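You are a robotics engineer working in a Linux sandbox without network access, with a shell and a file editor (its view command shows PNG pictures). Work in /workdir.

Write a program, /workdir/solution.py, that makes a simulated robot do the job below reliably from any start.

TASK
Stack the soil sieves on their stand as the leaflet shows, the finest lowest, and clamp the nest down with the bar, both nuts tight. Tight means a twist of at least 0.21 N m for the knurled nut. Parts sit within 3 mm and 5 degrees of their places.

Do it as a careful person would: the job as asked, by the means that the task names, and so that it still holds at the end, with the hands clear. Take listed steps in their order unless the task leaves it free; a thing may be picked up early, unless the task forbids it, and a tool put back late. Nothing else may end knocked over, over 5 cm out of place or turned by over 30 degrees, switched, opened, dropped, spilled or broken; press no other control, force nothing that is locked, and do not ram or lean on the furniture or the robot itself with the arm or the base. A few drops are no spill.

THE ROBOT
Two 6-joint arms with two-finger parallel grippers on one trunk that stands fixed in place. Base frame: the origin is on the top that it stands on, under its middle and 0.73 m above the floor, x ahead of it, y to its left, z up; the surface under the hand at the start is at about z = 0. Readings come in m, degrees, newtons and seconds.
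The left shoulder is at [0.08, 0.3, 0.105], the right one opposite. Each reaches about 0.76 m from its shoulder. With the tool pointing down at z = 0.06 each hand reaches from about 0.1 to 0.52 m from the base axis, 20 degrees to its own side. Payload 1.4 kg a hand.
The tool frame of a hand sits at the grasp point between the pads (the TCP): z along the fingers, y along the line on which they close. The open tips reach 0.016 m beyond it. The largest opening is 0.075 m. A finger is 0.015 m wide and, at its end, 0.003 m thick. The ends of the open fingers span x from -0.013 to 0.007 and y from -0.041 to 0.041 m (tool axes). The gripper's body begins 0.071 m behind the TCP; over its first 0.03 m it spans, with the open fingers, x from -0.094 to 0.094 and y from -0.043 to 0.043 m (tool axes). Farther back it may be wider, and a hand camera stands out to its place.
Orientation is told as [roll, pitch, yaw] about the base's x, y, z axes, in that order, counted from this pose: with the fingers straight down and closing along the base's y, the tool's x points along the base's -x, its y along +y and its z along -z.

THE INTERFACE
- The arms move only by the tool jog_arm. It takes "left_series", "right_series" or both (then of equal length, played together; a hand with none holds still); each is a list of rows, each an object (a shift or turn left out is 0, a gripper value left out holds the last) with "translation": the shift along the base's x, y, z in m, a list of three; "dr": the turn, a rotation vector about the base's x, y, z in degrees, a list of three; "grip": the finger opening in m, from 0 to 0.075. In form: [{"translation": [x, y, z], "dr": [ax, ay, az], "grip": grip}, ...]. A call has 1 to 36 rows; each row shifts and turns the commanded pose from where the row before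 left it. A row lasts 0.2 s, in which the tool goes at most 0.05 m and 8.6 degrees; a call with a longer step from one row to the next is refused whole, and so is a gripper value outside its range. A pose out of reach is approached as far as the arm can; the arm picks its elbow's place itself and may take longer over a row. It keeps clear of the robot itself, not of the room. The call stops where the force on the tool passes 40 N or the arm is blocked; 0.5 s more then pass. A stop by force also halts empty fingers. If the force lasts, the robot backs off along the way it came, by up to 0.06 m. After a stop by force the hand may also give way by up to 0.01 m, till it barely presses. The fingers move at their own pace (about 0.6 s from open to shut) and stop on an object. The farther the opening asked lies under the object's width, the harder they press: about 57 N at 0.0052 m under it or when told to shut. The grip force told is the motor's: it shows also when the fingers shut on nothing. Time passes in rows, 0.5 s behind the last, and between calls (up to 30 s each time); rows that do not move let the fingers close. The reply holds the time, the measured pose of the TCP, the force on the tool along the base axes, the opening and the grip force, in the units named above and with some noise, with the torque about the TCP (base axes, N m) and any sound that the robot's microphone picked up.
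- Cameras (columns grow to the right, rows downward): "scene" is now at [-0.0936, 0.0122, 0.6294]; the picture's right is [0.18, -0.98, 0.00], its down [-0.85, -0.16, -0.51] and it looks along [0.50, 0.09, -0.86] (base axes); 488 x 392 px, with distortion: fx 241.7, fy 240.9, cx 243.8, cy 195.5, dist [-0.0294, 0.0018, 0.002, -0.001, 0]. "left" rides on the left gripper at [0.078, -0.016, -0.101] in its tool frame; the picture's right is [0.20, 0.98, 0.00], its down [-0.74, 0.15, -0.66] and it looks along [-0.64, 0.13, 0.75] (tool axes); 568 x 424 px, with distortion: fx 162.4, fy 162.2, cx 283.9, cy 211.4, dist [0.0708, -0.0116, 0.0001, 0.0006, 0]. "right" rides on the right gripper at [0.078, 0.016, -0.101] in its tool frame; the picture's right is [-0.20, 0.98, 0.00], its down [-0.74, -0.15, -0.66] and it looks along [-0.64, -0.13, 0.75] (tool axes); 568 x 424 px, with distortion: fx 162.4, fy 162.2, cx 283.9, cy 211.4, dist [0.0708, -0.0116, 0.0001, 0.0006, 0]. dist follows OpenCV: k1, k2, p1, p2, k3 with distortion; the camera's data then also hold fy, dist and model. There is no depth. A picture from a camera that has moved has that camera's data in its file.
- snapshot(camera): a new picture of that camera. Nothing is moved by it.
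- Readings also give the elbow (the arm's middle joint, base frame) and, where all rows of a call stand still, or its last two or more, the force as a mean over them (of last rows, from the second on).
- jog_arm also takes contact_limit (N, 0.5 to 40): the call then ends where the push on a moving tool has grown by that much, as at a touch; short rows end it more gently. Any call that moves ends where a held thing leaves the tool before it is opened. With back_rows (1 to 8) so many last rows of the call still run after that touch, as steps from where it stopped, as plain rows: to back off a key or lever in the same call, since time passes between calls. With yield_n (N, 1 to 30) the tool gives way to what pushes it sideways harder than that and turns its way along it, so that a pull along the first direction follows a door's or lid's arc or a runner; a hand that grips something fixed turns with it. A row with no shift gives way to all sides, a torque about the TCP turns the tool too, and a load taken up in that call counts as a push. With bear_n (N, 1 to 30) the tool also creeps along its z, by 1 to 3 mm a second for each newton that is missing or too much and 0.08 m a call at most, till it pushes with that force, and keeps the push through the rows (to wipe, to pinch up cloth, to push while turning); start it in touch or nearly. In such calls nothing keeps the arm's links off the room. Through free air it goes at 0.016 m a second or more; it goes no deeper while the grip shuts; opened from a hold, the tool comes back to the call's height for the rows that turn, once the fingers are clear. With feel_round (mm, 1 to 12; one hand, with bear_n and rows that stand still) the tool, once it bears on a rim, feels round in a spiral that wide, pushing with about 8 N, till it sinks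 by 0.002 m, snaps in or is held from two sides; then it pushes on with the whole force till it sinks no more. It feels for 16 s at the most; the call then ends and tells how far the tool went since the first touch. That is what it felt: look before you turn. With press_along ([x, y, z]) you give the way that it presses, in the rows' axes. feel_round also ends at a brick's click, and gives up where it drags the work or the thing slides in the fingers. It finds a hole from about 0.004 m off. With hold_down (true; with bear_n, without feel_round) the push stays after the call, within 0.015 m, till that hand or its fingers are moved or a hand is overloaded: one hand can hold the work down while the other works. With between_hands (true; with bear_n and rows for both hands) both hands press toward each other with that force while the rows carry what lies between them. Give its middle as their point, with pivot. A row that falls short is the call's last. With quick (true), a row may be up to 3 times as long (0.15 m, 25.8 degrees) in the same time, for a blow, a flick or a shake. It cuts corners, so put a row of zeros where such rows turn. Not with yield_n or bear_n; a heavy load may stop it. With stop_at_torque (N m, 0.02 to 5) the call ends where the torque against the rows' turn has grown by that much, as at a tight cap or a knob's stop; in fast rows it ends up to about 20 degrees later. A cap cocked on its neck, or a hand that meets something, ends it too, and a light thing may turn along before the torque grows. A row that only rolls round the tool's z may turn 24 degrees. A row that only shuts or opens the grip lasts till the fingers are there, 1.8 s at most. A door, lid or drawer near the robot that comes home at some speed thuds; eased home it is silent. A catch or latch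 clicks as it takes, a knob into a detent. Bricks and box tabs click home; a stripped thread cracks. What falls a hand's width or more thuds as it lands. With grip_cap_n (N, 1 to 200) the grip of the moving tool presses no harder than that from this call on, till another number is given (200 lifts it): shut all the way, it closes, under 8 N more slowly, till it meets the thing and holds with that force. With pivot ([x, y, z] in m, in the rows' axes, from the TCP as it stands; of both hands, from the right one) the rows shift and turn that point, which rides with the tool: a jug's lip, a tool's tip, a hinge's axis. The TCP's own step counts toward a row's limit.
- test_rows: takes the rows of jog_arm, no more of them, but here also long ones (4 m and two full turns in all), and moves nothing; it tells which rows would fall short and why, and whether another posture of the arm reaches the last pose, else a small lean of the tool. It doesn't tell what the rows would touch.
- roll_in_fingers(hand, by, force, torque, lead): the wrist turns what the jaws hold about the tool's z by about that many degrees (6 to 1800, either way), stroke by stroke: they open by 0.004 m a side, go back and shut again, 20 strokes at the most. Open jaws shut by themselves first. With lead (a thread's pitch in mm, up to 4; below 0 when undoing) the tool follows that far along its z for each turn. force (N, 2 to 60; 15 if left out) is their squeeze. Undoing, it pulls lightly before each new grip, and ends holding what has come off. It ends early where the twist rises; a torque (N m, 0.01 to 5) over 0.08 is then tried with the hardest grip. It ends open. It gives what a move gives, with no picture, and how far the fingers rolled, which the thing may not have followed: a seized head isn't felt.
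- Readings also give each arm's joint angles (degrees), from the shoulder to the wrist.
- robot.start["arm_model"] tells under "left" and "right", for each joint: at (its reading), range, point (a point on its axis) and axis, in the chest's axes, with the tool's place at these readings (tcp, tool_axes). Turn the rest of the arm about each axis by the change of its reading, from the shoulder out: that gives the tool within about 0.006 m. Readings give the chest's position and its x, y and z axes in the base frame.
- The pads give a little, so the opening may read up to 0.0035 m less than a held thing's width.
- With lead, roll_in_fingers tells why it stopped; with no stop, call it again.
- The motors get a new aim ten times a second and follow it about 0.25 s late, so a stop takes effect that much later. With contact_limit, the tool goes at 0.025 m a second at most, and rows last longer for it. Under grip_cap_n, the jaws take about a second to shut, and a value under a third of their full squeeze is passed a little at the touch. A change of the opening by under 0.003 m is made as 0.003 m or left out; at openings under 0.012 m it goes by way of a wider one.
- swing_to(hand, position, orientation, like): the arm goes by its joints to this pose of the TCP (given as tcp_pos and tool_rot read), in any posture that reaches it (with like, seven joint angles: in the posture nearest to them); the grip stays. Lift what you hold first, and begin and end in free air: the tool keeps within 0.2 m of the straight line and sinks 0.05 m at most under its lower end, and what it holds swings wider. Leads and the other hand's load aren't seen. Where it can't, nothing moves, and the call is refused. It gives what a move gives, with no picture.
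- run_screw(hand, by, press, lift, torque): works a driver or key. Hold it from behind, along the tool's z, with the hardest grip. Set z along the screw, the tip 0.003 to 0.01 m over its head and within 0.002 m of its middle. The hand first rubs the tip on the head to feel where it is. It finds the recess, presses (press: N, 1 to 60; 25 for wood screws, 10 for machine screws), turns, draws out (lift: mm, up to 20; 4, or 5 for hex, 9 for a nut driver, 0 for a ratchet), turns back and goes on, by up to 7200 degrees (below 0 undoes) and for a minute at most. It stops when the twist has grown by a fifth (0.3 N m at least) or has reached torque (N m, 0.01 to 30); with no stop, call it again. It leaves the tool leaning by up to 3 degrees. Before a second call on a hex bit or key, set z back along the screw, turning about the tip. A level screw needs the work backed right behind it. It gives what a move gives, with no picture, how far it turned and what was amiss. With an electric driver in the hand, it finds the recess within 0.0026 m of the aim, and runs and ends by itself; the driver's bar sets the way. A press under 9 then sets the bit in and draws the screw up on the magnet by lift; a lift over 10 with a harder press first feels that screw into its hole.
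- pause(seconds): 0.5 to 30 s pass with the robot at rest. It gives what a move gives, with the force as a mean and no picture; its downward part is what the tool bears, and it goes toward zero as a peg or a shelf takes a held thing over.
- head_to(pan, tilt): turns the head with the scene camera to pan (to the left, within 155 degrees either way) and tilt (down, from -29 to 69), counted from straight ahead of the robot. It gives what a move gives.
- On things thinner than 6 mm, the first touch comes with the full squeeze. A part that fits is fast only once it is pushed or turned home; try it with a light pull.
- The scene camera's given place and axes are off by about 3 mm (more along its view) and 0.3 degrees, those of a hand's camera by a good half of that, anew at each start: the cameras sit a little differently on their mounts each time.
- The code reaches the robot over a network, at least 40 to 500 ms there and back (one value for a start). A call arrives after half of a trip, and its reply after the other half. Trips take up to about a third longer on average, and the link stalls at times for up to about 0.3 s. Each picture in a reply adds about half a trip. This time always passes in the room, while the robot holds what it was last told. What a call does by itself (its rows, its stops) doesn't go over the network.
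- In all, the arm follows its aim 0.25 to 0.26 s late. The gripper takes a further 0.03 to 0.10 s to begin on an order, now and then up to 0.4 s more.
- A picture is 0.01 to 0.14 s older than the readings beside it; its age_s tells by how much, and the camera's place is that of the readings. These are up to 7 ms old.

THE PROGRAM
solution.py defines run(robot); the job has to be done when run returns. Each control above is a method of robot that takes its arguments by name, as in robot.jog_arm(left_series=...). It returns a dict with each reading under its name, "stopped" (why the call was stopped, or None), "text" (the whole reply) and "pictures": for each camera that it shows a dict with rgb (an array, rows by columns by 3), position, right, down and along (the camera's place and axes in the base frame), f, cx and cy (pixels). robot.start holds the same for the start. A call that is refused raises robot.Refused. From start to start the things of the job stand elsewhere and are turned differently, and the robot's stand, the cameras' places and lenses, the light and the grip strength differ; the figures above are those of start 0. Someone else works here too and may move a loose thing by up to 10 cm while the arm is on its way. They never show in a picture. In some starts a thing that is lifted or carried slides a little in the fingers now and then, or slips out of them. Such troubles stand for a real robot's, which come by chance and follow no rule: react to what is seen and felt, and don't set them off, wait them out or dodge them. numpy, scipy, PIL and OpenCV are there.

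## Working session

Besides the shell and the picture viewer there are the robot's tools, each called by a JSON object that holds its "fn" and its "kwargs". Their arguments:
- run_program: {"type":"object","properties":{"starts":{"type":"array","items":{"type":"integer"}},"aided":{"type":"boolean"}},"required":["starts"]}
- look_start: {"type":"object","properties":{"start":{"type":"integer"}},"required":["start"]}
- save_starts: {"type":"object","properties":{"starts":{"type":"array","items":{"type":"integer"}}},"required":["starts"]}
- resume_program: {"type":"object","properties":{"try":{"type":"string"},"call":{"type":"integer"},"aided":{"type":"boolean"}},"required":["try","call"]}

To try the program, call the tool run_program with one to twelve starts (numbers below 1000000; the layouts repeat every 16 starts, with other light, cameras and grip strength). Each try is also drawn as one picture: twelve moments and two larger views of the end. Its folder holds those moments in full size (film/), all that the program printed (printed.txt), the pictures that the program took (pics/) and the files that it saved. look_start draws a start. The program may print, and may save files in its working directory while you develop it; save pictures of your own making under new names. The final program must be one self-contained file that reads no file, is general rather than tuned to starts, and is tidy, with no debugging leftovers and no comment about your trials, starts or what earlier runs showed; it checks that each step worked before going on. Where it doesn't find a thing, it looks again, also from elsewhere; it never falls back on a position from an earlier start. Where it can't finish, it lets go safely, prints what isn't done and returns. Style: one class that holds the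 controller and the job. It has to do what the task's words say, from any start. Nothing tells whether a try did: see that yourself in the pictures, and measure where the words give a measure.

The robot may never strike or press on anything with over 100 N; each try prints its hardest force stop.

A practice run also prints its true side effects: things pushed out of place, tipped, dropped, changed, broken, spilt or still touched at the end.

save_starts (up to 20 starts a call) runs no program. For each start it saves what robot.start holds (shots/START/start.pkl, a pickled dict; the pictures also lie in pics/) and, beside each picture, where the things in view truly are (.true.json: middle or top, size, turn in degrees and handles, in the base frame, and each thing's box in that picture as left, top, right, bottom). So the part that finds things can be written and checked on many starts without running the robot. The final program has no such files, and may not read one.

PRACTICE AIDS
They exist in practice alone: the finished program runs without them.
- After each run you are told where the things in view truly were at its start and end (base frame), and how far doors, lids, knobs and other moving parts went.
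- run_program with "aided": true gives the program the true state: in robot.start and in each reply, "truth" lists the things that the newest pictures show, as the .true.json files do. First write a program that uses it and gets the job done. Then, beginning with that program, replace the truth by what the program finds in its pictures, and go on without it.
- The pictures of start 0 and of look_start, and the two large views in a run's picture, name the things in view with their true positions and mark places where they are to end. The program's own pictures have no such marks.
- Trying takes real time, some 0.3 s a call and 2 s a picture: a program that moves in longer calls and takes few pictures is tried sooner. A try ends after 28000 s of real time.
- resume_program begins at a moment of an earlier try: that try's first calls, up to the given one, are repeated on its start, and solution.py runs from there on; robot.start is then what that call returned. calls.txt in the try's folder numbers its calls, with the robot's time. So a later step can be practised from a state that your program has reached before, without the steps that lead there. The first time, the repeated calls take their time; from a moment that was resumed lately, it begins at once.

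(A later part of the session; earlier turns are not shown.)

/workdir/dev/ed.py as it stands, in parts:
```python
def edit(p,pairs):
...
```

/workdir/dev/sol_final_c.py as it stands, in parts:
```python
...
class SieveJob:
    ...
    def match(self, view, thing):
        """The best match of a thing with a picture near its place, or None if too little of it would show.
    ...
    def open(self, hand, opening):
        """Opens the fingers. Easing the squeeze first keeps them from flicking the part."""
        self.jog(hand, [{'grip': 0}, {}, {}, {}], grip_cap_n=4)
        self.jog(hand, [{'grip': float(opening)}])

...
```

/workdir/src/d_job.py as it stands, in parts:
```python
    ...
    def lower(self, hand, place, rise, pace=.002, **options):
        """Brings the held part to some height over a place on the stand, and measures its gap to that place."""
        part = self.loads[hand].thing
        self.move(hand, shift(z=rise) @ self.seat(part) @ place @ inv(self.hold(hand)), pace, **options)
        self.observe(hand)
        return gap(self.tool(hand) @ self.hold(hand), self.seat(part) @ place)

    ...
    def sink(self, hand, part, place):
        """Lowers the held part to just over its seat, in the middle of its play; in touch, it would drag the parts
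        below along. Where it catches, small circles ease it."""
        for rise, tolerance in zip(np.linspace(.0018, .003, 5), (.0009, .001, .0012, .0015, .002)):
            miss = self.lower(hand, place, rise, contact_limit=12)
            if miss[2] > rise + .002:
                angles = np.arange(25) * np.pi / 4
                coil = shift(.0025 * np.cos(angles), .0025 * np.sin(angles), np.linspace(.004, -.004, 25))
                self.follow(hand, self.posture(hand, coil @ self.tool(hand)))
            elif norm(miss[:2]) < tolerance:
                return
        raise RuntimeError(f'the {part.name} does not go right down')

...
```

```bash
cd /workdir && cat src/b_vision.py
```

```text
# ------------------------------------------------------------------------------------------- vision

def view_of(picture):
    rgb = picture['rgb'].astype(np.float32)
    axes = Rotation.from_matrix(np.array([picture['right'], picture['down'], picture['along']]).T)
    return Rec(pose=frame(picture['position'], axes), dist=np.array(picture['dist'], float),
               lens=np.array([[picture['f'], 0, picture['cx']], [0, picture['fy'], picture['cy']], [0, 0, 1]]),
               fine=cv2.GaussianBlur(rgb, (0, 0), .6), soft=cv2.GaussianBlur(rgb, (0, 0), 1.3),
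               hidden=np.zeros(rgb.shape[:2], np.uint8))


def project(view, points):
    depth = np.maximum(points[..., 2], 1e-3)
    x, y = points[..., 0] / depth, points[..., 1] / depth
    r = np.minimum(x * x + y * y, 5)
    k1, k2, p1, p2, k3 = view.dist
    return np.stack([view.lens[0, 0] * (x * k + 2 * p1 * x * y + p2 * (r + 2 * x * x)) + view.lens[0, 2],
                     view.lens[1, 1] * (y * k + p1 * (r + 2 * y * y) + 2 * p2 * x * y) + view.lens[1, 2]], -1)


def rays(view, pixels):
    flat = cv2.undistortPointsIter(pixels.reshape(-1, 1, 2), view.lens, view.dist, None, None, (3, 20, 1e-9))[:, 0]
    return np.c_[flat, np.ones(len(flat))]


def sample(image, pixels):
    pixels = pixels.astype(np.float32)
    return cv2.remap(image, pixels[..., 0], pixels[..., 1], cv2.INTER_LINEAR, borderMode=cv2.BORDER_REPLICATE)


def in_sight(view, points):
    """Which of these points lie in the picture and not behind the robot."""
    pixels, size = project(view, points), np.array(view.hidden.shape[::-1])
    column, row = np.moveaxis(np.clip(pixels, 0, size - 1).astype(int), -1, 0)
    return (pixels > 3).all(-1) & (pixels < size - 4).all(-1) & (points[..., 2] > .01) & (view.hidden[row, column] == 0)


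def hide(view, corners):
    """Marks the part of the picture that a convex piece of the robot covers."""
    outline = cv2.convexHull(np.clip(project(view, corners), -4000, 4000).round().astype(np.int32))
    cv2.fillConvexPoly(view.hidden, outline, 1)
    cv2.polylines(view.hidden, [outline], True, 1, 7)


def cast(bodies, directions):
    """For rays from the camera: how far they go, and the colour, the face and whether it is bare metal."""
    count = len(directions)
    seen = Rec(depth=np.full(count, 9.), colour=np.zeros((count, 3)) + TABLE[:3],
               face=np.full(count, -1), metal=np.zeros(count, bool))

    def hit(depth, valid, colour, shade, face):
        valid = valid & (depth > 0) & (depth < seen.depth)
        if valid.any():
            seen.depth[valid], seen.face[valid], seen.metal[valid] = depth[valid], face, colour[3] > 0
            seen.colour[valid] = shade * colour[:3]

    number, shadows = 0, []
    with np.errstate(all='ignore'):
        for faces, pose in bodies:
            eye, way = inv(pose)[:3, 3], directions @ pose[:3, :3]
            level = (way[:, :2] ** 2).sum(1)
            for kind, xy, a, b, colour in faces:
                number += 3
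                off = eye[:2] - xy
                if kind == 'disc':
                    depth = (a[1] - eye[2]) / way[:, 2]
                    radius = np.hypot(*(off + depth[:, None] * way[:, :2]).T)
                    hit(depth, (radius - a[0]) * (radius - b[0]) <= 0, colour, 1, number)
                elif kind == 'wall':
                    along = way[:, :2] @ off
                    root = np.sqrt(along ** 2 - level * (off @ off - a[0] ** 2))
                    for side, depth in enumerate([(-along - root) / level, (root - along) / level]):
                        height = eye[2] + depth * way[:, 2]
                        hit(depth, (height - a[1]) * (height - b[1]) <= 0, colour, (.85, .7)[side], number + side)
                elif kind == 'shadow':
                    shadows.append((eye - (*xy, a[1]), way, a[0]))
                else:
                    low, high = (a - eye) / way, (b - eye) / way
                    entries = np.minimum(low, high)
                    depth = entries.max(1)
                    inside = depth < np.maximum(low, high).min(1)
                    for axis, shade in enumerate((.78, .78, 1)):
                        hit(depth, inside & (entries[:, axis] == depth), colour, shade, number + axis)
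    shaded = np.zeros(count, bool)
    for eye, way, radius in shadows:
        x, y, z = (eye + seen.depth[:, None] * way).T
        shaded |= (np.hypot(x, y) < radius) & (z < 1e-4) & (z > -.06)
    seen.colour[shaded] *= .35
    return seen


def edge_points(faces, eye, pitch):
    """Points on the edges and silhouettes of faces, about pitch radians apart, and the edges' directions."""
    points, ways, circles = [], [], set()

    def count(length, place, least):
        return int(np.clip(length / (pitch * norm(place - eye)), least, 120))

    def line(a, b):
        a, b = np.array(a, float), np.array(b, float)
        n = count(norm(b - a), (a + b) / 2, 1)
        points.append(a + (np.arange(n)[:, None] + .5) / n * (b - a))
        ways.append(np.tile((b - a) / norm(b - a), (n, 1)))

    for kind, xy, a, b, _ in faces:
        if kind == 'box':
            for corner, axis in product(product(*zip(a, b)), range(3)):
                if corner[axis] == a[axis]:
                    line(corner, np.where(np.arange(3) == axis, b, corner))
            continue
        for radius, height in (a, b):
            if kind != 'shadow' and radius > 0 and (xy, radius, height) not in circles:
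                circles.add((xy, radius, height))
                t = np.linspace(0, 2 * np.pi, count(2 * np.pi * radius, np.array([*xy, height]), 10), endpoint=False)
                points.append(np.c_[radius * np.cos(t), radius * np.sin(t), 0 * t] + [*xy, height])
                ways.append(np.c_[-np.sin(t), np.cos(t), 0 * t])
        if kind == 'wall':
            off = eye[:2] - xy
            for t in np.arctan2(off[1], off[0]) + np.arccos(min(1, a[0] / norm(off))) * np.array([-1, 1]):
                foot = xy + a[0] * np.array([np.cos(t), np.sin(t)])
                line([*foot, a[1]], [*foot, b[1]])
    return np.vstack(points), np.vstack(ways)


def outline(view, faces, pose, others, spacing=3):
    """The edges that the picture should show of a thing, each with the change of colour across it."""
    points, ways = edge_points(faces, inv(pose)[:3, 3], spacing / view.lens[0, 0])
    shown = in_sight(view, carry(pose, points))
    if shown.sum() < 8:
        return None
    points, ways = points[shown], ways[shown]
    places = carry(pose, points)
    pixels, ranges = project(view, places), norm(places, axis=1)
    normals = (project(view, carry(pose, points + 1e-4 * ways)) - pixels) @ [[0, 1], [-1, 0]]
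    normals /= np.maximum(norm(normals, axis=1), 1e-12)[:, None]
    beside = rays(view, np.vstack([pixels + .6 * normals, pixels - .6 * normals]))
    seen = cast([(faces, pose), *others], np.vstack([places / ranges[:, None], beside]))
    on, ahead, behind = np.arange(3 * len(points)).reshape(3, -1)
    change = seen.colour[ahead] - seen.colour[behind]
    chroma = change - change.mean(1, keepdims=True)
    coloured = norm(chroma, axis=1) > 45
    metal = (seen.metal[ahead] | seen.metal[behind]) & (norm(change, axis=1) < 120) & ~coloured
    uncovered = seen.depth[on] > ranges - .0006
    keep = uncovered & (seen.face[ahead] != seen.face[behind]) & (metal | (norm(change, axis=1) > 20))
    if keep.sum() < 8:
        return None
    change[coloured], change[metal] = (chroma + .5 * (change - chroma))[coloured], 23
    contrast = norm(change[keep], axis=1)
    return Rec(points=points[keep], pixels=pixels[keep], normals=normals[keep], metal=metal[keep],
               change=change[keep] / contrast[:, None], weight=np.clip(contrast / 80, .3, 1))


def nearest_edges(view, edges, reach):
    """How many pixels off each expected edge the picture has one, and how sure that is."""
    offsets = np.arange(-reach - 1, reach + 1.01, .25)
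    colours = sample(view.fine, edges.pixels[:, None] + offsets[:, None] * edges.normals[:, None])
    profile = (colours * edges.change[:, None]).sum(2)
    slope, offsets = profile[:, 4:] - profile[:, :-4], offsets[3:-3]
    slope = np.where(edges.metal[:, None], abs(slope), slope)
    before, here, after = slope[:, :-2], slope[:, 1:-1], slope[:, 2:]
    merit = ((here >= after) & (here > before)) * np.clip(here, 0, 30) * np.exp(-.5 * (offsets / (.6 * reach)) ** 2)
    best = np.arange(len(merit)), merit.argmax(1)
    offset = offsets[best[1]] + .125 * (before - after)[best] / np.minimum((before - 2 * here + after)[best], -1e-6)
    sure = np.clip((here[best] - 3) / 12, 0, 1) * (merit[best] > 0)
    return np.where(sure > 0, offset, 0), sure


def refine(view, faces, pose, guess, covariance, others):
    """Draws a pose onto the nearest edges of the picture."""
    prior = inv(covariance)
    for reach in (3, 2, 1.5):
        edges = outline(view, faces, pose, others)
        if edges is None:
            return None
        offset, sure = nearest_edges(view, edges, reach)
        goal = edges.pixels + offset[:, None] * edges.normals
        for _ in range(4):
            places = carry(pose, edges.points)
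            pixels = project(view, places)
            miss = ((goal - pixels) * edges.normals).sum(1)
            slope = ((project(view, places + 1e-5 * np.eye(3)[:, None]) - pixels) * edges.normals).sum(2).T / 1e-5
            slope = np.c_[slope, np.cross(places - pose[:3, 3], slope)]
            weight = 2 * sure * edges.weight / (1 + (miss / (.3 * reach)) ** 2)
            information = slope.T @ (slope * weight[:, None])
            pull = slope.T @ (weight * miss) - prior @ gap(pose, guess)
            pose = stepped(pose, np.linalg.solve(information + prior, pull))
    tolerance = 1 + .0003 * view.lens[0, 0] / norm(places, axis=1)
    return Rec(pose=pose, information=information, evidence=edges.weight.sum(),
               surprise=gap(pose, guess) @ prior @ gap(pose, guess),
               score=np.average(sure * np.exp(-(miss / tolerance) ** 2), weights=edges.weight))


def fit(view, faces, guess, covariance, others=()):
    """The pose before the camera in which the faces best match the picture, or None if they are out of sight."""
    edges = outline(view, faces, guess, others, 5)
    if edges is None:
        return None
    random, root = np.random.default_rng(0), np.linalg.cholesky(covariance)
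    few = random.permutation(len(edges.points))[:160]
    arms, across, weight = edges.points[few] @ guess[:3, :3].T, 1.5 * edges.normals[few], edges.weight[few]

    def merit(draws):
        steps = draws @ root.T
        turned = arms @ Rotation.from_rotvec(steps[:, 3:]).as_matrix().transpose(0, 2, 1)
        pixels = project(view, turned + (guess[:3, 3] + steps[:, :3])[:, None])
        slope = ((sample(view.soft, pixels + across) - sample(view.soft, pixels - across)) * edges.change[few]).sum(2)
        slope = np.where(edges.metal[few], .6 * abs(slope), slope)
        return np.tanh(slope / (40 * weight)) @ weight / weight.sum() - .003 * (draws ** 2).sum(1)

    draws = np.vstack([np.zeros(6), 1.1 * random.normal(size=(1200, 6))])
    draws = draws[np.argsort(-merit(draws))[:20]]
    for scale in (.5, .35, .25, .18, .12, .08, .05):
        nearby = draws[:, None] + scale * random.normal(size=(len(draws), 25, 6)) * (np.arange(25) > 0)[:, None]
        draws = nearby[np.arange(len(draws)), merit(nearby.reshape(-1, 6)).reshape(len(draws), -1).argmax(1)]
    fits = [refine(view, faces, stepped(guess, root @ draw), guess, covariance, others)
            for draw in (np.zeros(6), *draws[np.argsort(-merit(draws))[[0, 3]]])]
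    return max(filter(None, fits), key=lambda found: found.score - .003 * found.surprise, default=None)


def paint_on(view, pose, others):
    """The name of the paint that the wall of a sieve at this pose has in the picture."""
    wall = carry(pose @ turn(Z, np.arange(0, 360, 4)), [(.0487, 0, .024)])[:, 0]
    colours = sample(view.fine, project(view, wall)[None])[0] / np.median(view.fine[::8, ::8], (0, 1))
    tint = (colours - colours.mean(1, keepdims=True))[in_sight(view, wall) & (cast(others, wall).depth > 1)].sum(0)
    return max(SIEVES, key=lambda name: tint @ PAINT[name][:3] / PAINT[name][:3].std())


CELL = .003
GRID = np.stack(np.meshgrid(np.arange(-.05, .85, CELL), np.arange(-.95, .95, CELL), 0, indexing='ij'), -1)[:, :, 0]
VIVID = 2.5 * np.eye(3) - .5


def top_view(view, eye, known):
    """The picture laid onto the table top, as its difference from the bare table, with the known things left out."""
    points = carry(inv(eye), GRID)
    image, valid = sample(view.fine, project(view, points)), in_sight(view, points) & (GRID[..., 0] < .74)
    coarse = points[1::3, 1::3]
    taken = (cast(known, coarse.reshape(-1, 3)).face >= 0).reshape(coarse.shape[:2]).astype(np.uint8)
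    valid &= cv2.resize(cv2.dilate(taken, np.ones((2, 2))), valid.shape[::-1]) == 0
    small, usable = image[::4, ::4], (valid & (abs(GRID[..., 1]) < .7))[::4, ::4]
    if usable.sum() < 30:
        return Rec(image=0 * image, valid=0 * valid)
    table = overall = np.median(small[usable], 0) + 1
    for tolerance, blur in ((.15, 12), (.1, 8), (.07, 6)):
        bare = (usable * np.exp(-((small / table - 1) ** 2).mean(2) / tolerance ** 2)).astype(np.float32)[..., None]
        table = ((cv2.GaussianBlur(small * bare, (0, 0), blur) + 1e-3 * overall)
                 / (cv2.GaussianBlur(bare, (0, 0), blur)[..., None] + 1e-3))
    return Rec(image=(image / cv2.resize(table, valid.shape[::-1]) - 1) @ VIVID * valid[..., None], valid=valid)


def likeness(image, valid, drawing, body):
    """How well a drawing of a body agrees with each place of an image, in colour and in pattern."""
    def correlate(a, b):
        return cv2.matchTemplate(a, b, cv2.TM_CCORR)

    mask = cv2.dilate(body, cv2.getStructuringElement(cv2.MORPH_ELLIPSE, (9, 9)))
    drawing = cv2.GaussianBlur(drawing.astype(np.float32), (0, 0), .8) * mask[..., None]
    energy, relief = (drawing ** 2).sum(2), drawing - mask[..., None] * drawing.sum((0, 1)) / (mask.sum() + 1)
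    there = correlate((image ** 2).sum(2), mask)
    level = sum(correlate(image[..., channel], mask) ** 2 for channel in range(3)) / (mask.sum() + 1)
    variance = np.maximum(there - level, 0) + .02 * energy.sum() + 1e-6
    colour = 2 * correlate(image, drawing) / (there + .7 * correlate(valid, energy) + .3 * energy.sum() + 1e-6)
    pattern = correlate(image, relief) / np.sqrt(variance * ((relief ** 2).sum() + 1e-6))
    return (2 * np.maximum(colour, pattern) + pattern) / 3


def spot(top, eye, kind, rests, low, high):
    """The places between the corners low and high that look like a thing in one of its rests, each with its merit."""
    size = max(norm(pose[:2, 3]) + norm(size[:-1]) for pose, size in kind.solids)
    half = int(size / CELL) + 14
    tile = int(np.clip(eye[2, 3] * .2 / CELL, 10, 40)) * (1 if len(rests) == 1 else 2)
    pad = half + tile
    image = cv2.copyMakeBorder(top.image.astype(np.float32), *[pad] * 4, cv2.BORDER_CONSTANT)
    valid = np.pad(top.valid, pad).astype(np.float32)
    window = GRID[:2 * half + 1, :2 * half + 1] - GRID[half, half]
    first, last = ((np.clip([low, high], (0, -.75), (.72, .75)) - GRID[0, 0, :2]) / CELL).astype(int)
    found = []
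    for i, j in product(range(first[0], last[0], tile), range(first[1], last[1], tile)):
        area = np.s_[i + tile:i + 2 * pad, j + tile:j + 2 * pad]
        if (image[area] ** 2).sum() < 1:
            continue
        middle = GRID[0, 0] + CELL * np.array([i + tile // 2, j + tile // 2, 0])
        directions = carry(inv(eye), window + middle).reshape(-1, 3)
        for rest in rests:
            seen = cast([(kind.faces, inv(eye) @ placed(*middle[:2], *rest))], directions)
            body = (seen.face >= 0).reshape(window.shape[:2]).astype(np.float32)
            shadow = .3 * cv2.GaussianBlur(body, (0, 0), 3) * (1 - body)
            drawing = (seen.colour.reshape(window.shape) / TABLE[:3] - 1) @ VIVID - shadow[..., None]
            merit = likeness(image[area], valid[area], drawing, body)
            for _ in range(2):
                cell = np.unravel_index(merit.argmax(), merit.shape)
                found.append((merit[cell], *(GRID[0, 0, :2] + CELL * np.add((i, j), cell)), *rest))
                cv2.circle(merit, (int(cell[1]), int(cell[0])), 12, 0, -1)
    best = []
    for merit, *place in sorted(found, reverse=True):
        if merit > .42 and all(norm(np.subtract(place[:2], other[:2])) > .03 for _, other in best):
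            best.append((merit, place))
    return best
```

```bash
cd /workdir && awk '/MARK next fit the bar/{f=1} /MARK next put on nut 1/{exit} f{print}' runs/046_start174/out.txt | grep -v "sight\|route" | cut -c1-150 | sed -n 8,100p
```

```text
  #215 jog_ l 11 t391.4 [0.534, 0.2731, 0.01] F [-0.6, 0.5, 2.2] T [-0.03, 0.06, 0.07] w 0.064 0.1   {'contact_limit': 20}
  #217 jog_ l 2 t392.9 [0.5328, 0.2721, 0.0083] F [1.5, 1.1, 1.3] T [0.0, 0.04, 0.01] w 0.064 0.0   
  #218 jog_ l 2 t394.0 [0.5327, 0.2721, 0.0083] F [1.5, -0.1, 0.2] T [-0.05, 0.07, 0.01] w 0.064 0.1   
  #219 jog_ l 2 t395.1 [0.5319, 0.2728, 0.0078] F [3.6, 0.7, -0.6] T [-0.05, 0.03, -0.02] w 0.064 0.1   
  #220 jog_ l 1 t396.7 [0.5315, 0.2726, 0.0076] F [5.4, -0.2, 0.3] T [0.05, 0.4, -0.02] w 0.0376 55.7   {'grip_cap_n': 200}
  #221 jog_ l 7 t398.8 [0.5259, 0.2736, 0.0401] F [-0.9, -0.9, -4.3] T [-0.02, 0.0, 0.0] w 0.0376 56.2   
  @222 l watch bar True sc 0.78 ev 147 su 1.5 d [ 0.   1.2  0.1 -0.  -0.2  0.1] [ 7.7  0.5 14.5] lean 1.6
  #223 jog_ l 26 t407.0 [0.3318, -0.1039, 0.212] F [0.9, -1.3, 0.1] T [-0.01, 0.04, -0.05] w 0.0376 55.8   
  @224 l watch bar True sc 0.85 ev 182 su 0.7 d [-0.   0.1 -0.3 -0.   0.1 -0.1] [ 7.7  0.5 14.5] lean 1.0
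  #225 jog_ l 3 t409.1 [0.3322, -0.1029, 0.2071] F [2.1, -5.7, 1.0] T [0.0, 0.07, -0.01] w 0.0376 56.2   
  @226 l watch bar True sc 0.89 ev 173 su 0.7 d [-0.   0.1 -0.2 -0.1  0.1 -0. ] [ 8.1  0.4 14.1] lean 1.5
   MISS at 35: [-1.1  1.1 32.5  1.6  0.4 -0.7]
  #227 jog_ l 3 t411.2 [0.3327, -0.1033, 0.203] F [2.3, -6.5, 1.2] T [0.0, 0.06, -0.06] w 0.0376 56.4   
  @228 l watch bar True sc 0.89 ev 181 su 0.6 d [-0.   0.1 -0.2 -0.1  0.1 -0. ] [ 8.1  0.2 14.1] lean 0.5
   MISS at 31: [-0.7  0.5 28.9  0.6  0.  -0.4]
  #229 jog_ l 2 t413.2 [0.334, -0.103, 0.2054] F [2.2, -6.7, 0.7] T [0.08, 0.05, -0.04] w 0.0376 56.4   
  @230 l watch bar True sc 0.88 ev 178 su 0.5 d [-0.   0.1 -0.2 -0.1  0.1 -0. ] [ 8.1  0.2 14.1] lean 0.2
   MISS at 30: [ 0.3  0.4 31.3  0.2 -0.1 -0.2]
  #231 jog_ l 10 t416.6 [0.3339, -0.1035, 0.1965] F [2.5, -5.8, 0.3] T [0.11, 0.07, -0.07] w 0.0376 56.4   
  @232 l watch bar True sc 0.86 ev 176 su 0.7 d [-0.   0.1 -0.1 -0.1  0.1  0. ] [ 8.1  0.1 14.1] lean 0.2
   MISS at 23: [ 0.1 -0.2 22.5  0.2 -0.   0.1]
  #233 jog_ l 12 t420.6 [0.3354, -0.1037, 0.1832] F [0.1, -3.4, 6.9] T [0.04, 0.41, -0.03] w 0.0376 56.2   {'contact_limit': 12}
  @234 l watch bar True sc 0.78 ev 160 su 1.4 d [ 0.   0.2 -0.5  1.3  0.2  0.2] [ 8.4  0.1 13.5] lean 0.9
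   MISS at 2: [ 1.1 -0.7 10.9 -1.   0.1  0.2]
  #235 jog_ l 26 t427.4 [0.3361, -0.1038, 0.1823] F [-4.4, -2.4, 8.5] T [0.05, 0.1, 0.08] w 0.0376 56.7   
  #236 jog_ l 6 t429.3 [0.3361, -0.104, 0.1813] F [-5.2, 5.7, 6.4] T [-0.07, 0.29, 0.02] w 0.0376 55.9   {'contact_limit': 12}
  @237 l watch bar True sc 0.81 ev 147 su 1.3 d [ 0.   0.3 -0.3  1.   0.1  0.1] [ 8.5  0.1 13. ] lean 0.9
   MISS at 2: [ 1.3 -1.  10.2 -1.  -0.   0.2]
  #238 jog_ l 26 t436.1 [0.3371, -0.1039, 0.1809] F [-8.1, -0.7, 12.6] T [0.02, -0.02, 0.1] w 0.0376 56.4   
  #239 jog_ l 5 t437.7 [0.3367, -0.1042, 0.18] F [-8.4, 5.8, 10.7] T [-0.12, -0.06, 0.12] w 0.0376 55.5   {'contact_limit': 12}
  @240 l watch bar True sc 0.72 ev 135 su 1.4 d [-0.   0.4 -0.3  1.1  0.1  0.2] [ 8.3  0.2 12.5] lean 1.1
   MISS at 2: [ 1.4 -1.5 10.3 -1.3 -0.1  0.1]
  #241 jog_ l 26 t444.5 [0.3377, -0.104, 0.1797] F [-11.7, 1.0, 15.5] T [0.0, -0.22, 0.13] w 0.0376 56.4   
  #242 jog_ l 5 t446.2 [0.3373, -0.1044, 0.1788] F [-10.4, 6.1, 16.1] T [-0.1, 0.09, 0.04] w 0.0376 55.5   {'contact_limit': 12}
  @243 l watch bar True sc 0.93 ev 133 su 1.0 d [ 0.1 -0.  -0.3  1.1  0.1  0.2] [ 8.6  0.2 12.3] lean 0.6
   MISS at 3: [ 1.5 -1.7  9.7 -0.7 -0.  -0. ]
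  #244 jog_ l 26 t452.9 [0.3384, -0.1043, 0.1782] F [-15.9, 1.8, 19.9] T [-0.04, -0.25, 0.18] w 0.0376 55.4   
  #245 jog_ l 5 t454.6 [0.3379, -0.1046, 0.1765] F [-13.2, 3.7, 22.0] T [0.0, 0.03, 0.02] w 0.0376 56.2   {'contact_limit': 12}
  @246 l watch bar True sc 0.92 ev 97 su 0.9 d [ 0.   0.2 -0.3  1.   0.2  0.2] [ 8.6  0.3 12.4] lean 1.1
   MISS at 3: [ 1.9 -2.1  8.6 -1.  -0.9 -0.1]
  #247 jog_ l 26 t461.3 [0.3387, -0.105, 0.1746] F [-17.8, 6.6, 18.7] T [-0.17, -0.53, 0.16] w 0.0376 55.4   
Could not fit the bar yet: the bar does not go right down.
== MARK failed 247 real 1131 []
  #248 jog_ l 6 t463.6 [0.3362, -0.1028, 0.1885] F [-2.4, 5.2, -5.8] T [-0.01, 0.0, -0.05] w 0.0376 55.6   {'contact_limit': 15}
  @249 l watch bar True sc 0.92 ev 118 su 0.2 d [ 0.  -0.1 -0.  -0.4 -0.1 -0.1] [ 8.6  0.3 12.4] lean 2.4
  #251 jog_ l 3 t466.1 [0.3353, -0.1039, 0.1944] F [2.4, -6.1, 0.7] T [0.08, 0.07, -0.1] w 0.0376 55.8   
  @252 l watch bar True sc 0.90 ev 198 su 0.6 d [ 0.4 -2.7 -0.2  1.1  0.2  0.1] [10.8  0.3 14.1] lean 3.4
  #253 jog_ l 9 t469.4 [0.3349, -0.1046, 0.1992] F [0.6, -2.4, -5.0] T [-0.04, 0.08, -0.06] w 0.0376 55.4   
  @254 l watch bar True sc 0.84 ev 143 su 0.0 d [ 0.  -0.1 -0.1  0.1  0.   0. ] [10.7  0.3 14. ] lean 1.8
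   MISS at 35: [-0.9 -1.1 24.6  0.6  1.7 -0.1]
  #255 jog_ l 5 t472.0 [0.3351, -0.1003, 0.2024] F [2.2, -5.8, 0.9] T [0.02, 0.09, -0.05] w 0.0376 55.8   
  @256 l watch bar True sc 0.84 ev 133 su 0.1 d [ 0.1 -0.2 -0.1  0.1 -0.   0. ] [10.7  0.3 14.1] lean 0.7
   MISS at 31: [-0.1  3.4 28.1  0.5  0.6  0.2]
  #257 jog_ l 3 t474.1 [0.3359, -0.1031, 0.2021] F [-0.1, 0.4, -3.8] T [-0.02, 0.03, 0.0] w 0.0376 55.9   
  @258 l watch bar True sc 0.86 ev 133 su 0.0 d [ 0.  -0.1 -0.1  0.1  0.   0. ] [10.7  0.2 14.2] lean 0.3
   MISS at 30: [ 1.2  0.8 27.9  0.3 -0.   0.2]
  #259 jog_ l 2 t475.9 [0.3359, -0.104, 0.2055] F [1.9, -4.8, 0.4] T [0.02, 0.04, 0.01] w 0.0376 56.0   
  @260 l watch bar True sc 0.85 ev 133 su 0.0 d [ 0.  -0.1 -0.1  0.1  0.   0. ] [10.7  0.2 14.3] lean 0.3
   MISS at 29: [ 1.5 -0.2 31.3 -0.2 -0.2  0.2]
  #261 jog_ l 10 t479.4 [0.3353, -0.1035, 0.2002] F [3.0, -4.5, 3.2] T [0.06, 0.44, -0.08] w 0.0376 55.7   
  @262 l watch bar True sc 0.78 ev 96 su 1.9 d [ 0.   0.3 -0.4  1.3  0.2  0.1] [10.7  0.2 13.9] lean 0.6
   MISS at 23: [ 0.6  1.  26.1  0.2  0.7  0.1]
  #263 jog_ l 6 t482.1 [0.3341, -0.1048, 0.2059] F [0.4, -1.3, -2.7] T [0.01, 0.0, 0.02] w 0.0376 56.1   
  @264 l watch bar True sc 0.87 ev 95 su 0.1 d [ 0.  -0.2 -0.1  0.2  0.   0. ] [10.7  0.2 13.9] lean 0.5
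   MISS at 35: [-0.2  0.9 31.9  0.2  0.4 -0.1]
  #265 jog_ l 2 t484.0 [0.334, -0.105, 0.204] F [1.8, -5.3, -1.1] T [0.0, 0.05, 0.0] w 0.0376 56.0   
  @266 l watch bar True sc 0.87 ev 95 su 0.1 d [ 0.  -0.2 -0.1  0.2  0.   0. ] [10.7  0.2 14. ] lean 0.6
   MISS at 31: [-0.2  0.7 29.9  0.3  0.5 -0.1]
  #267 jog_ l 8 t487.0 [0.3337, -0.1066, 0.1967] F [2.5, -6.0, -0.5] T [0.01, 0.07, 0.0] w 0.0376 56.2   
  @268 l watch bar True sc 0.81 ev 96 su 0.1 d [ 0.  -0.2 -0.1  0.2  0.   0. ] [10.7  0.2 14.1] lean 0.4
   MISS at 23: [-0.4 -0.7 22.2  0.1  0.4 -0.3]
  #269 jog_ l 12 t490.9 [0.3331, -0.1054, 0.1753] F [1.3, -6.9, -0.4] T [0.06, 0.05, -0.07] w 0.0376 56.1   {'contact_limit': 12}
  @270 l watch bar True sc 0.88 ev 97 su 0.1 d [ 0.  -0.2 -0.1  0.2  0.   0. ] [10.7  0.2 14.1] lean 0.3
   MISS at 2: [-1.  -0.1  0.7 -0.1  0.1 -0.2]
  #271 jog_ l 2 t492.8 [0.3333, -0.1058, 0.1768] F [-1.2, 1.3, -4.6] T [-0.03, 0.05, -0.03] w 0.0376 56.0   {'contact_limit': 12}
  @272 l watch bar True sc 0.89 ev 97 su 0.2 d [ 0.  -0.3 -0.1  0.2  0.   0. ] [10.7  0.3 14.1] lean 0.2
   MISS at 2: [-0.7 -0.6  2.3 -0.2 -0.  -0.2]
  #273 jog_ l 4 t495.1 [0.3335, -0.1055, 0.1763] F [1.4, -5.7, -1.1] T [0.05, 0.05, -0.06] w 0.038 7.2   {'grip_cap_n': 4}
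  #274 jog_ l 1 t497.0 [0.3321, -0.105, 0.1738] F [0.6, 0.7, 0.4] T [0.01, -0.01, -0.01] w 0.064 0.0   
  #275 jog_ l 5 t498.7 [0.3368, -0.1068, 0.2108] F [-1.0, 5.9, -1.7] T [-0.03, 0.04, -0.05] w 0.064 0.1   
   SEAT bar [ 1.   0.9 -0. ] 0.3
```

```bash
cd /workdir && cat > /tmp/coil.py <<'E'
import glob,re
for f in sorted(glob.glob('/workdir/runs/0[34]*/out.txt')):
    part=None;seq=[]
    def flush(tag):
        if sum(z>r+2 for r,z in seq)>=1: print(f.split('/')[-2],part,[z for r,z in seq],tag)
    for l in open(f):
        if l.startswith('== MARK') or 'SEAT' in l:
            flush(l[:14].strip());seq=[]
            m=re.match(r'== MARK next fit the (\w+)',l)
            if m: part=m.group(1)
            elif 'next' in l: part=None
        m=re.match(r'\s+MISS at (-?\d+): \[(.*)\]',l)
        if m and part:
            r=int(m.group(1));z=float(m.group(2).split()[2])
            if r in(2,3) and (part=='bar' or r==2 or seq): seq.append((r,z))
            elif r>3: flush('again');seq=[]
E
python3 /tmp/coil.py | cut -c1-120 | tail -40
```

```text
040_start113 yellow [1.6, 3.8, 4.1, 3.2] SEAT yellow
040_start113 bar [9.6, 6.8, 0.5] SEAT bar [-
040_start114 bar [9.8, 0.9, 1.1, 1.3] SEAT bar [-
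040_start116 bar [7.4, 1.6, 1.6] SEAT bar [-
040_start124 bar [8.7, 1.9, 1.4] SEAT bar [-
042_start130 bar [10.5, 1.7, 1.7] SEAT bar [0
042_start131 bar [10.1, 1.2, 0.8, 2.2] SEAT bar [-
042_start134 bar [2.9, 4.3, 0.8] SEAT bar [
042_start136 bar [8.0, 1.1] SEAT bar [-
042_start137 bar [10.9, 2.4, 2.1, 2.0] SEAT bar [
042_start138 bar [10.4, 1.7, 1.8] SEAT bar [
042_start142 bar [9.9, 9.9, 9.8, 9.1, 5.7] == MARK failed
042_start142 bar [8.5, 7.9, 7.3, 9.3, 8.8] == MARK failed
042_start142 bar [4.3, 3.8, 3.7, 3.4, 3.6] SEAT bar [-
043_start144 bar [9.6, 1.0, 0.8] SEAT bar [
043_start145 bar [7.9, 0.7] SEAT bar [
043_start148 bar [8.7, 1.4, 1.3, 2.0] SEAT bar [-
043_start150 bar [9.4, 0.7] SEAT bar [-
043_start151 bar [10.3, 2.8, 1.5, 1.4] SEAT bar [-
043_start153 bar [10.0, 0.8, 0.9, 0.9] SEAT bar [0
043_start154 bar [10.2, 1.2] SEAT bar [
044_start158 bar [0.3, 2.7, 4.6, 2.1] SEAT bar [
044_start160 bar [5.3, 0.2, 0.7] SEAT bar [
044_start163 bar [9.1, 0.5, 1.9] SEAT bar [-
044_start164 bar [9.0, 1.0, 2.2] SEAT bar [-
044_start167 bar [10.1, 1.6, 1.6, 3.0, 2.9] SEAT bar [-
046_start168 bar [5.5, 1.2] SEAT bar [-
046_start169 bar [10.9, 1.3, 1.5] SEAT bar [-
046_start173 bar [5.0, 0.9, 1.3] SEAT bar [
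046_start174 bar [10.9, 10.2, 10.3, 9.7, 8.6] == MARK failed
046_start178 bar [10.4, 1.2] SEAT bar [-
046_start179 bar [10.3, 1.4, 1.1, 1.1] SEAT bar [-
```

```bash
cd /workdir && cat > /tmp/e.py <<'E'
import sys;sys.path.insert(0,'dev')
from ed import edit
edit('src/d_job.py',[('''        below along. Where it catches, small circles ease it."""
        for rise, tolerance in zip(np.linspace(.0018, .003, 5), (.0009, .001, .0012, .0015, .002)):
            miss = self.lower(hand, place, rise, contact_limit=12)
            if miss[2] > rise + .002:
                angles''','''        below along. Where it catches, small circles ease it, but it is not forced."""
        catches = 0
        for rise, tolerance in zip(np.linspace(.0018, .003, 5), (.0009, .001, .0012, .0015, .002)):
            miss = self.lower(hand, place, rise, contact_limit=12)
            if miss[2] > rise + .002:
                catches += 1
                if catches > 2:
                    break
                angles''')])
E
python3 /tmp/e.py; dev/mk.sh; awk 'length>120' solution.py | wc -l; grep -c "^class " solution.py; grep -n "open(\|pickle\|truth\|print(\|TODO\|debug\|imwrite\|start [0-9]" solution.py | cut -c1-150; python3 -m pyflakes solution.py 2>&1 | head; python3 - <<'E'
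import ast,re,collections
src=open('/workdir/solution.py').read();t=ast.parse(src)
names=[n.name for n in ast.walk(t) if isinstance(n,ast.FunctionDef)]
for n in t.body:
    if isinstance(n,ast.Assign):
        names+=[x.id for tg in n.targets for x in ast.walk(tg) if isinstance(x,ast.Name)]
print('unused:',[n for n in set(names) if len(re.findall(r'\b'+n+r'\b',src))<2])
E
```

```text
1687 solution.py
0
1
968:            print(f'Could not take a look: {error}.')
1200:    def open(self, hand, opening):
1343:            self.open(hand, part.handling.opening)
1359:        self.open(hand, opening)
1616:            self.open(hand, nut.handling.opening)
1635:                self.open(hand, min(self.opening(hand) + .022, .075))
1679:                print(f'Could not {title} yet: {error}.')
1683:        print('Not done: ' + ', '.join(step[0] for step in steps) if steps else 'The nest is stacked and clamped.')
python3.13: No module named pyflakes
unused: ['__init__']
```

```bash
cd /workdir && cp solution.py dev/sol_final_d.py && cp -r src dev/src_ctx12 && md5sum solution.py
```

```text
701f9634de7b4d091fcda9fb35eb29e4  solution.py
```

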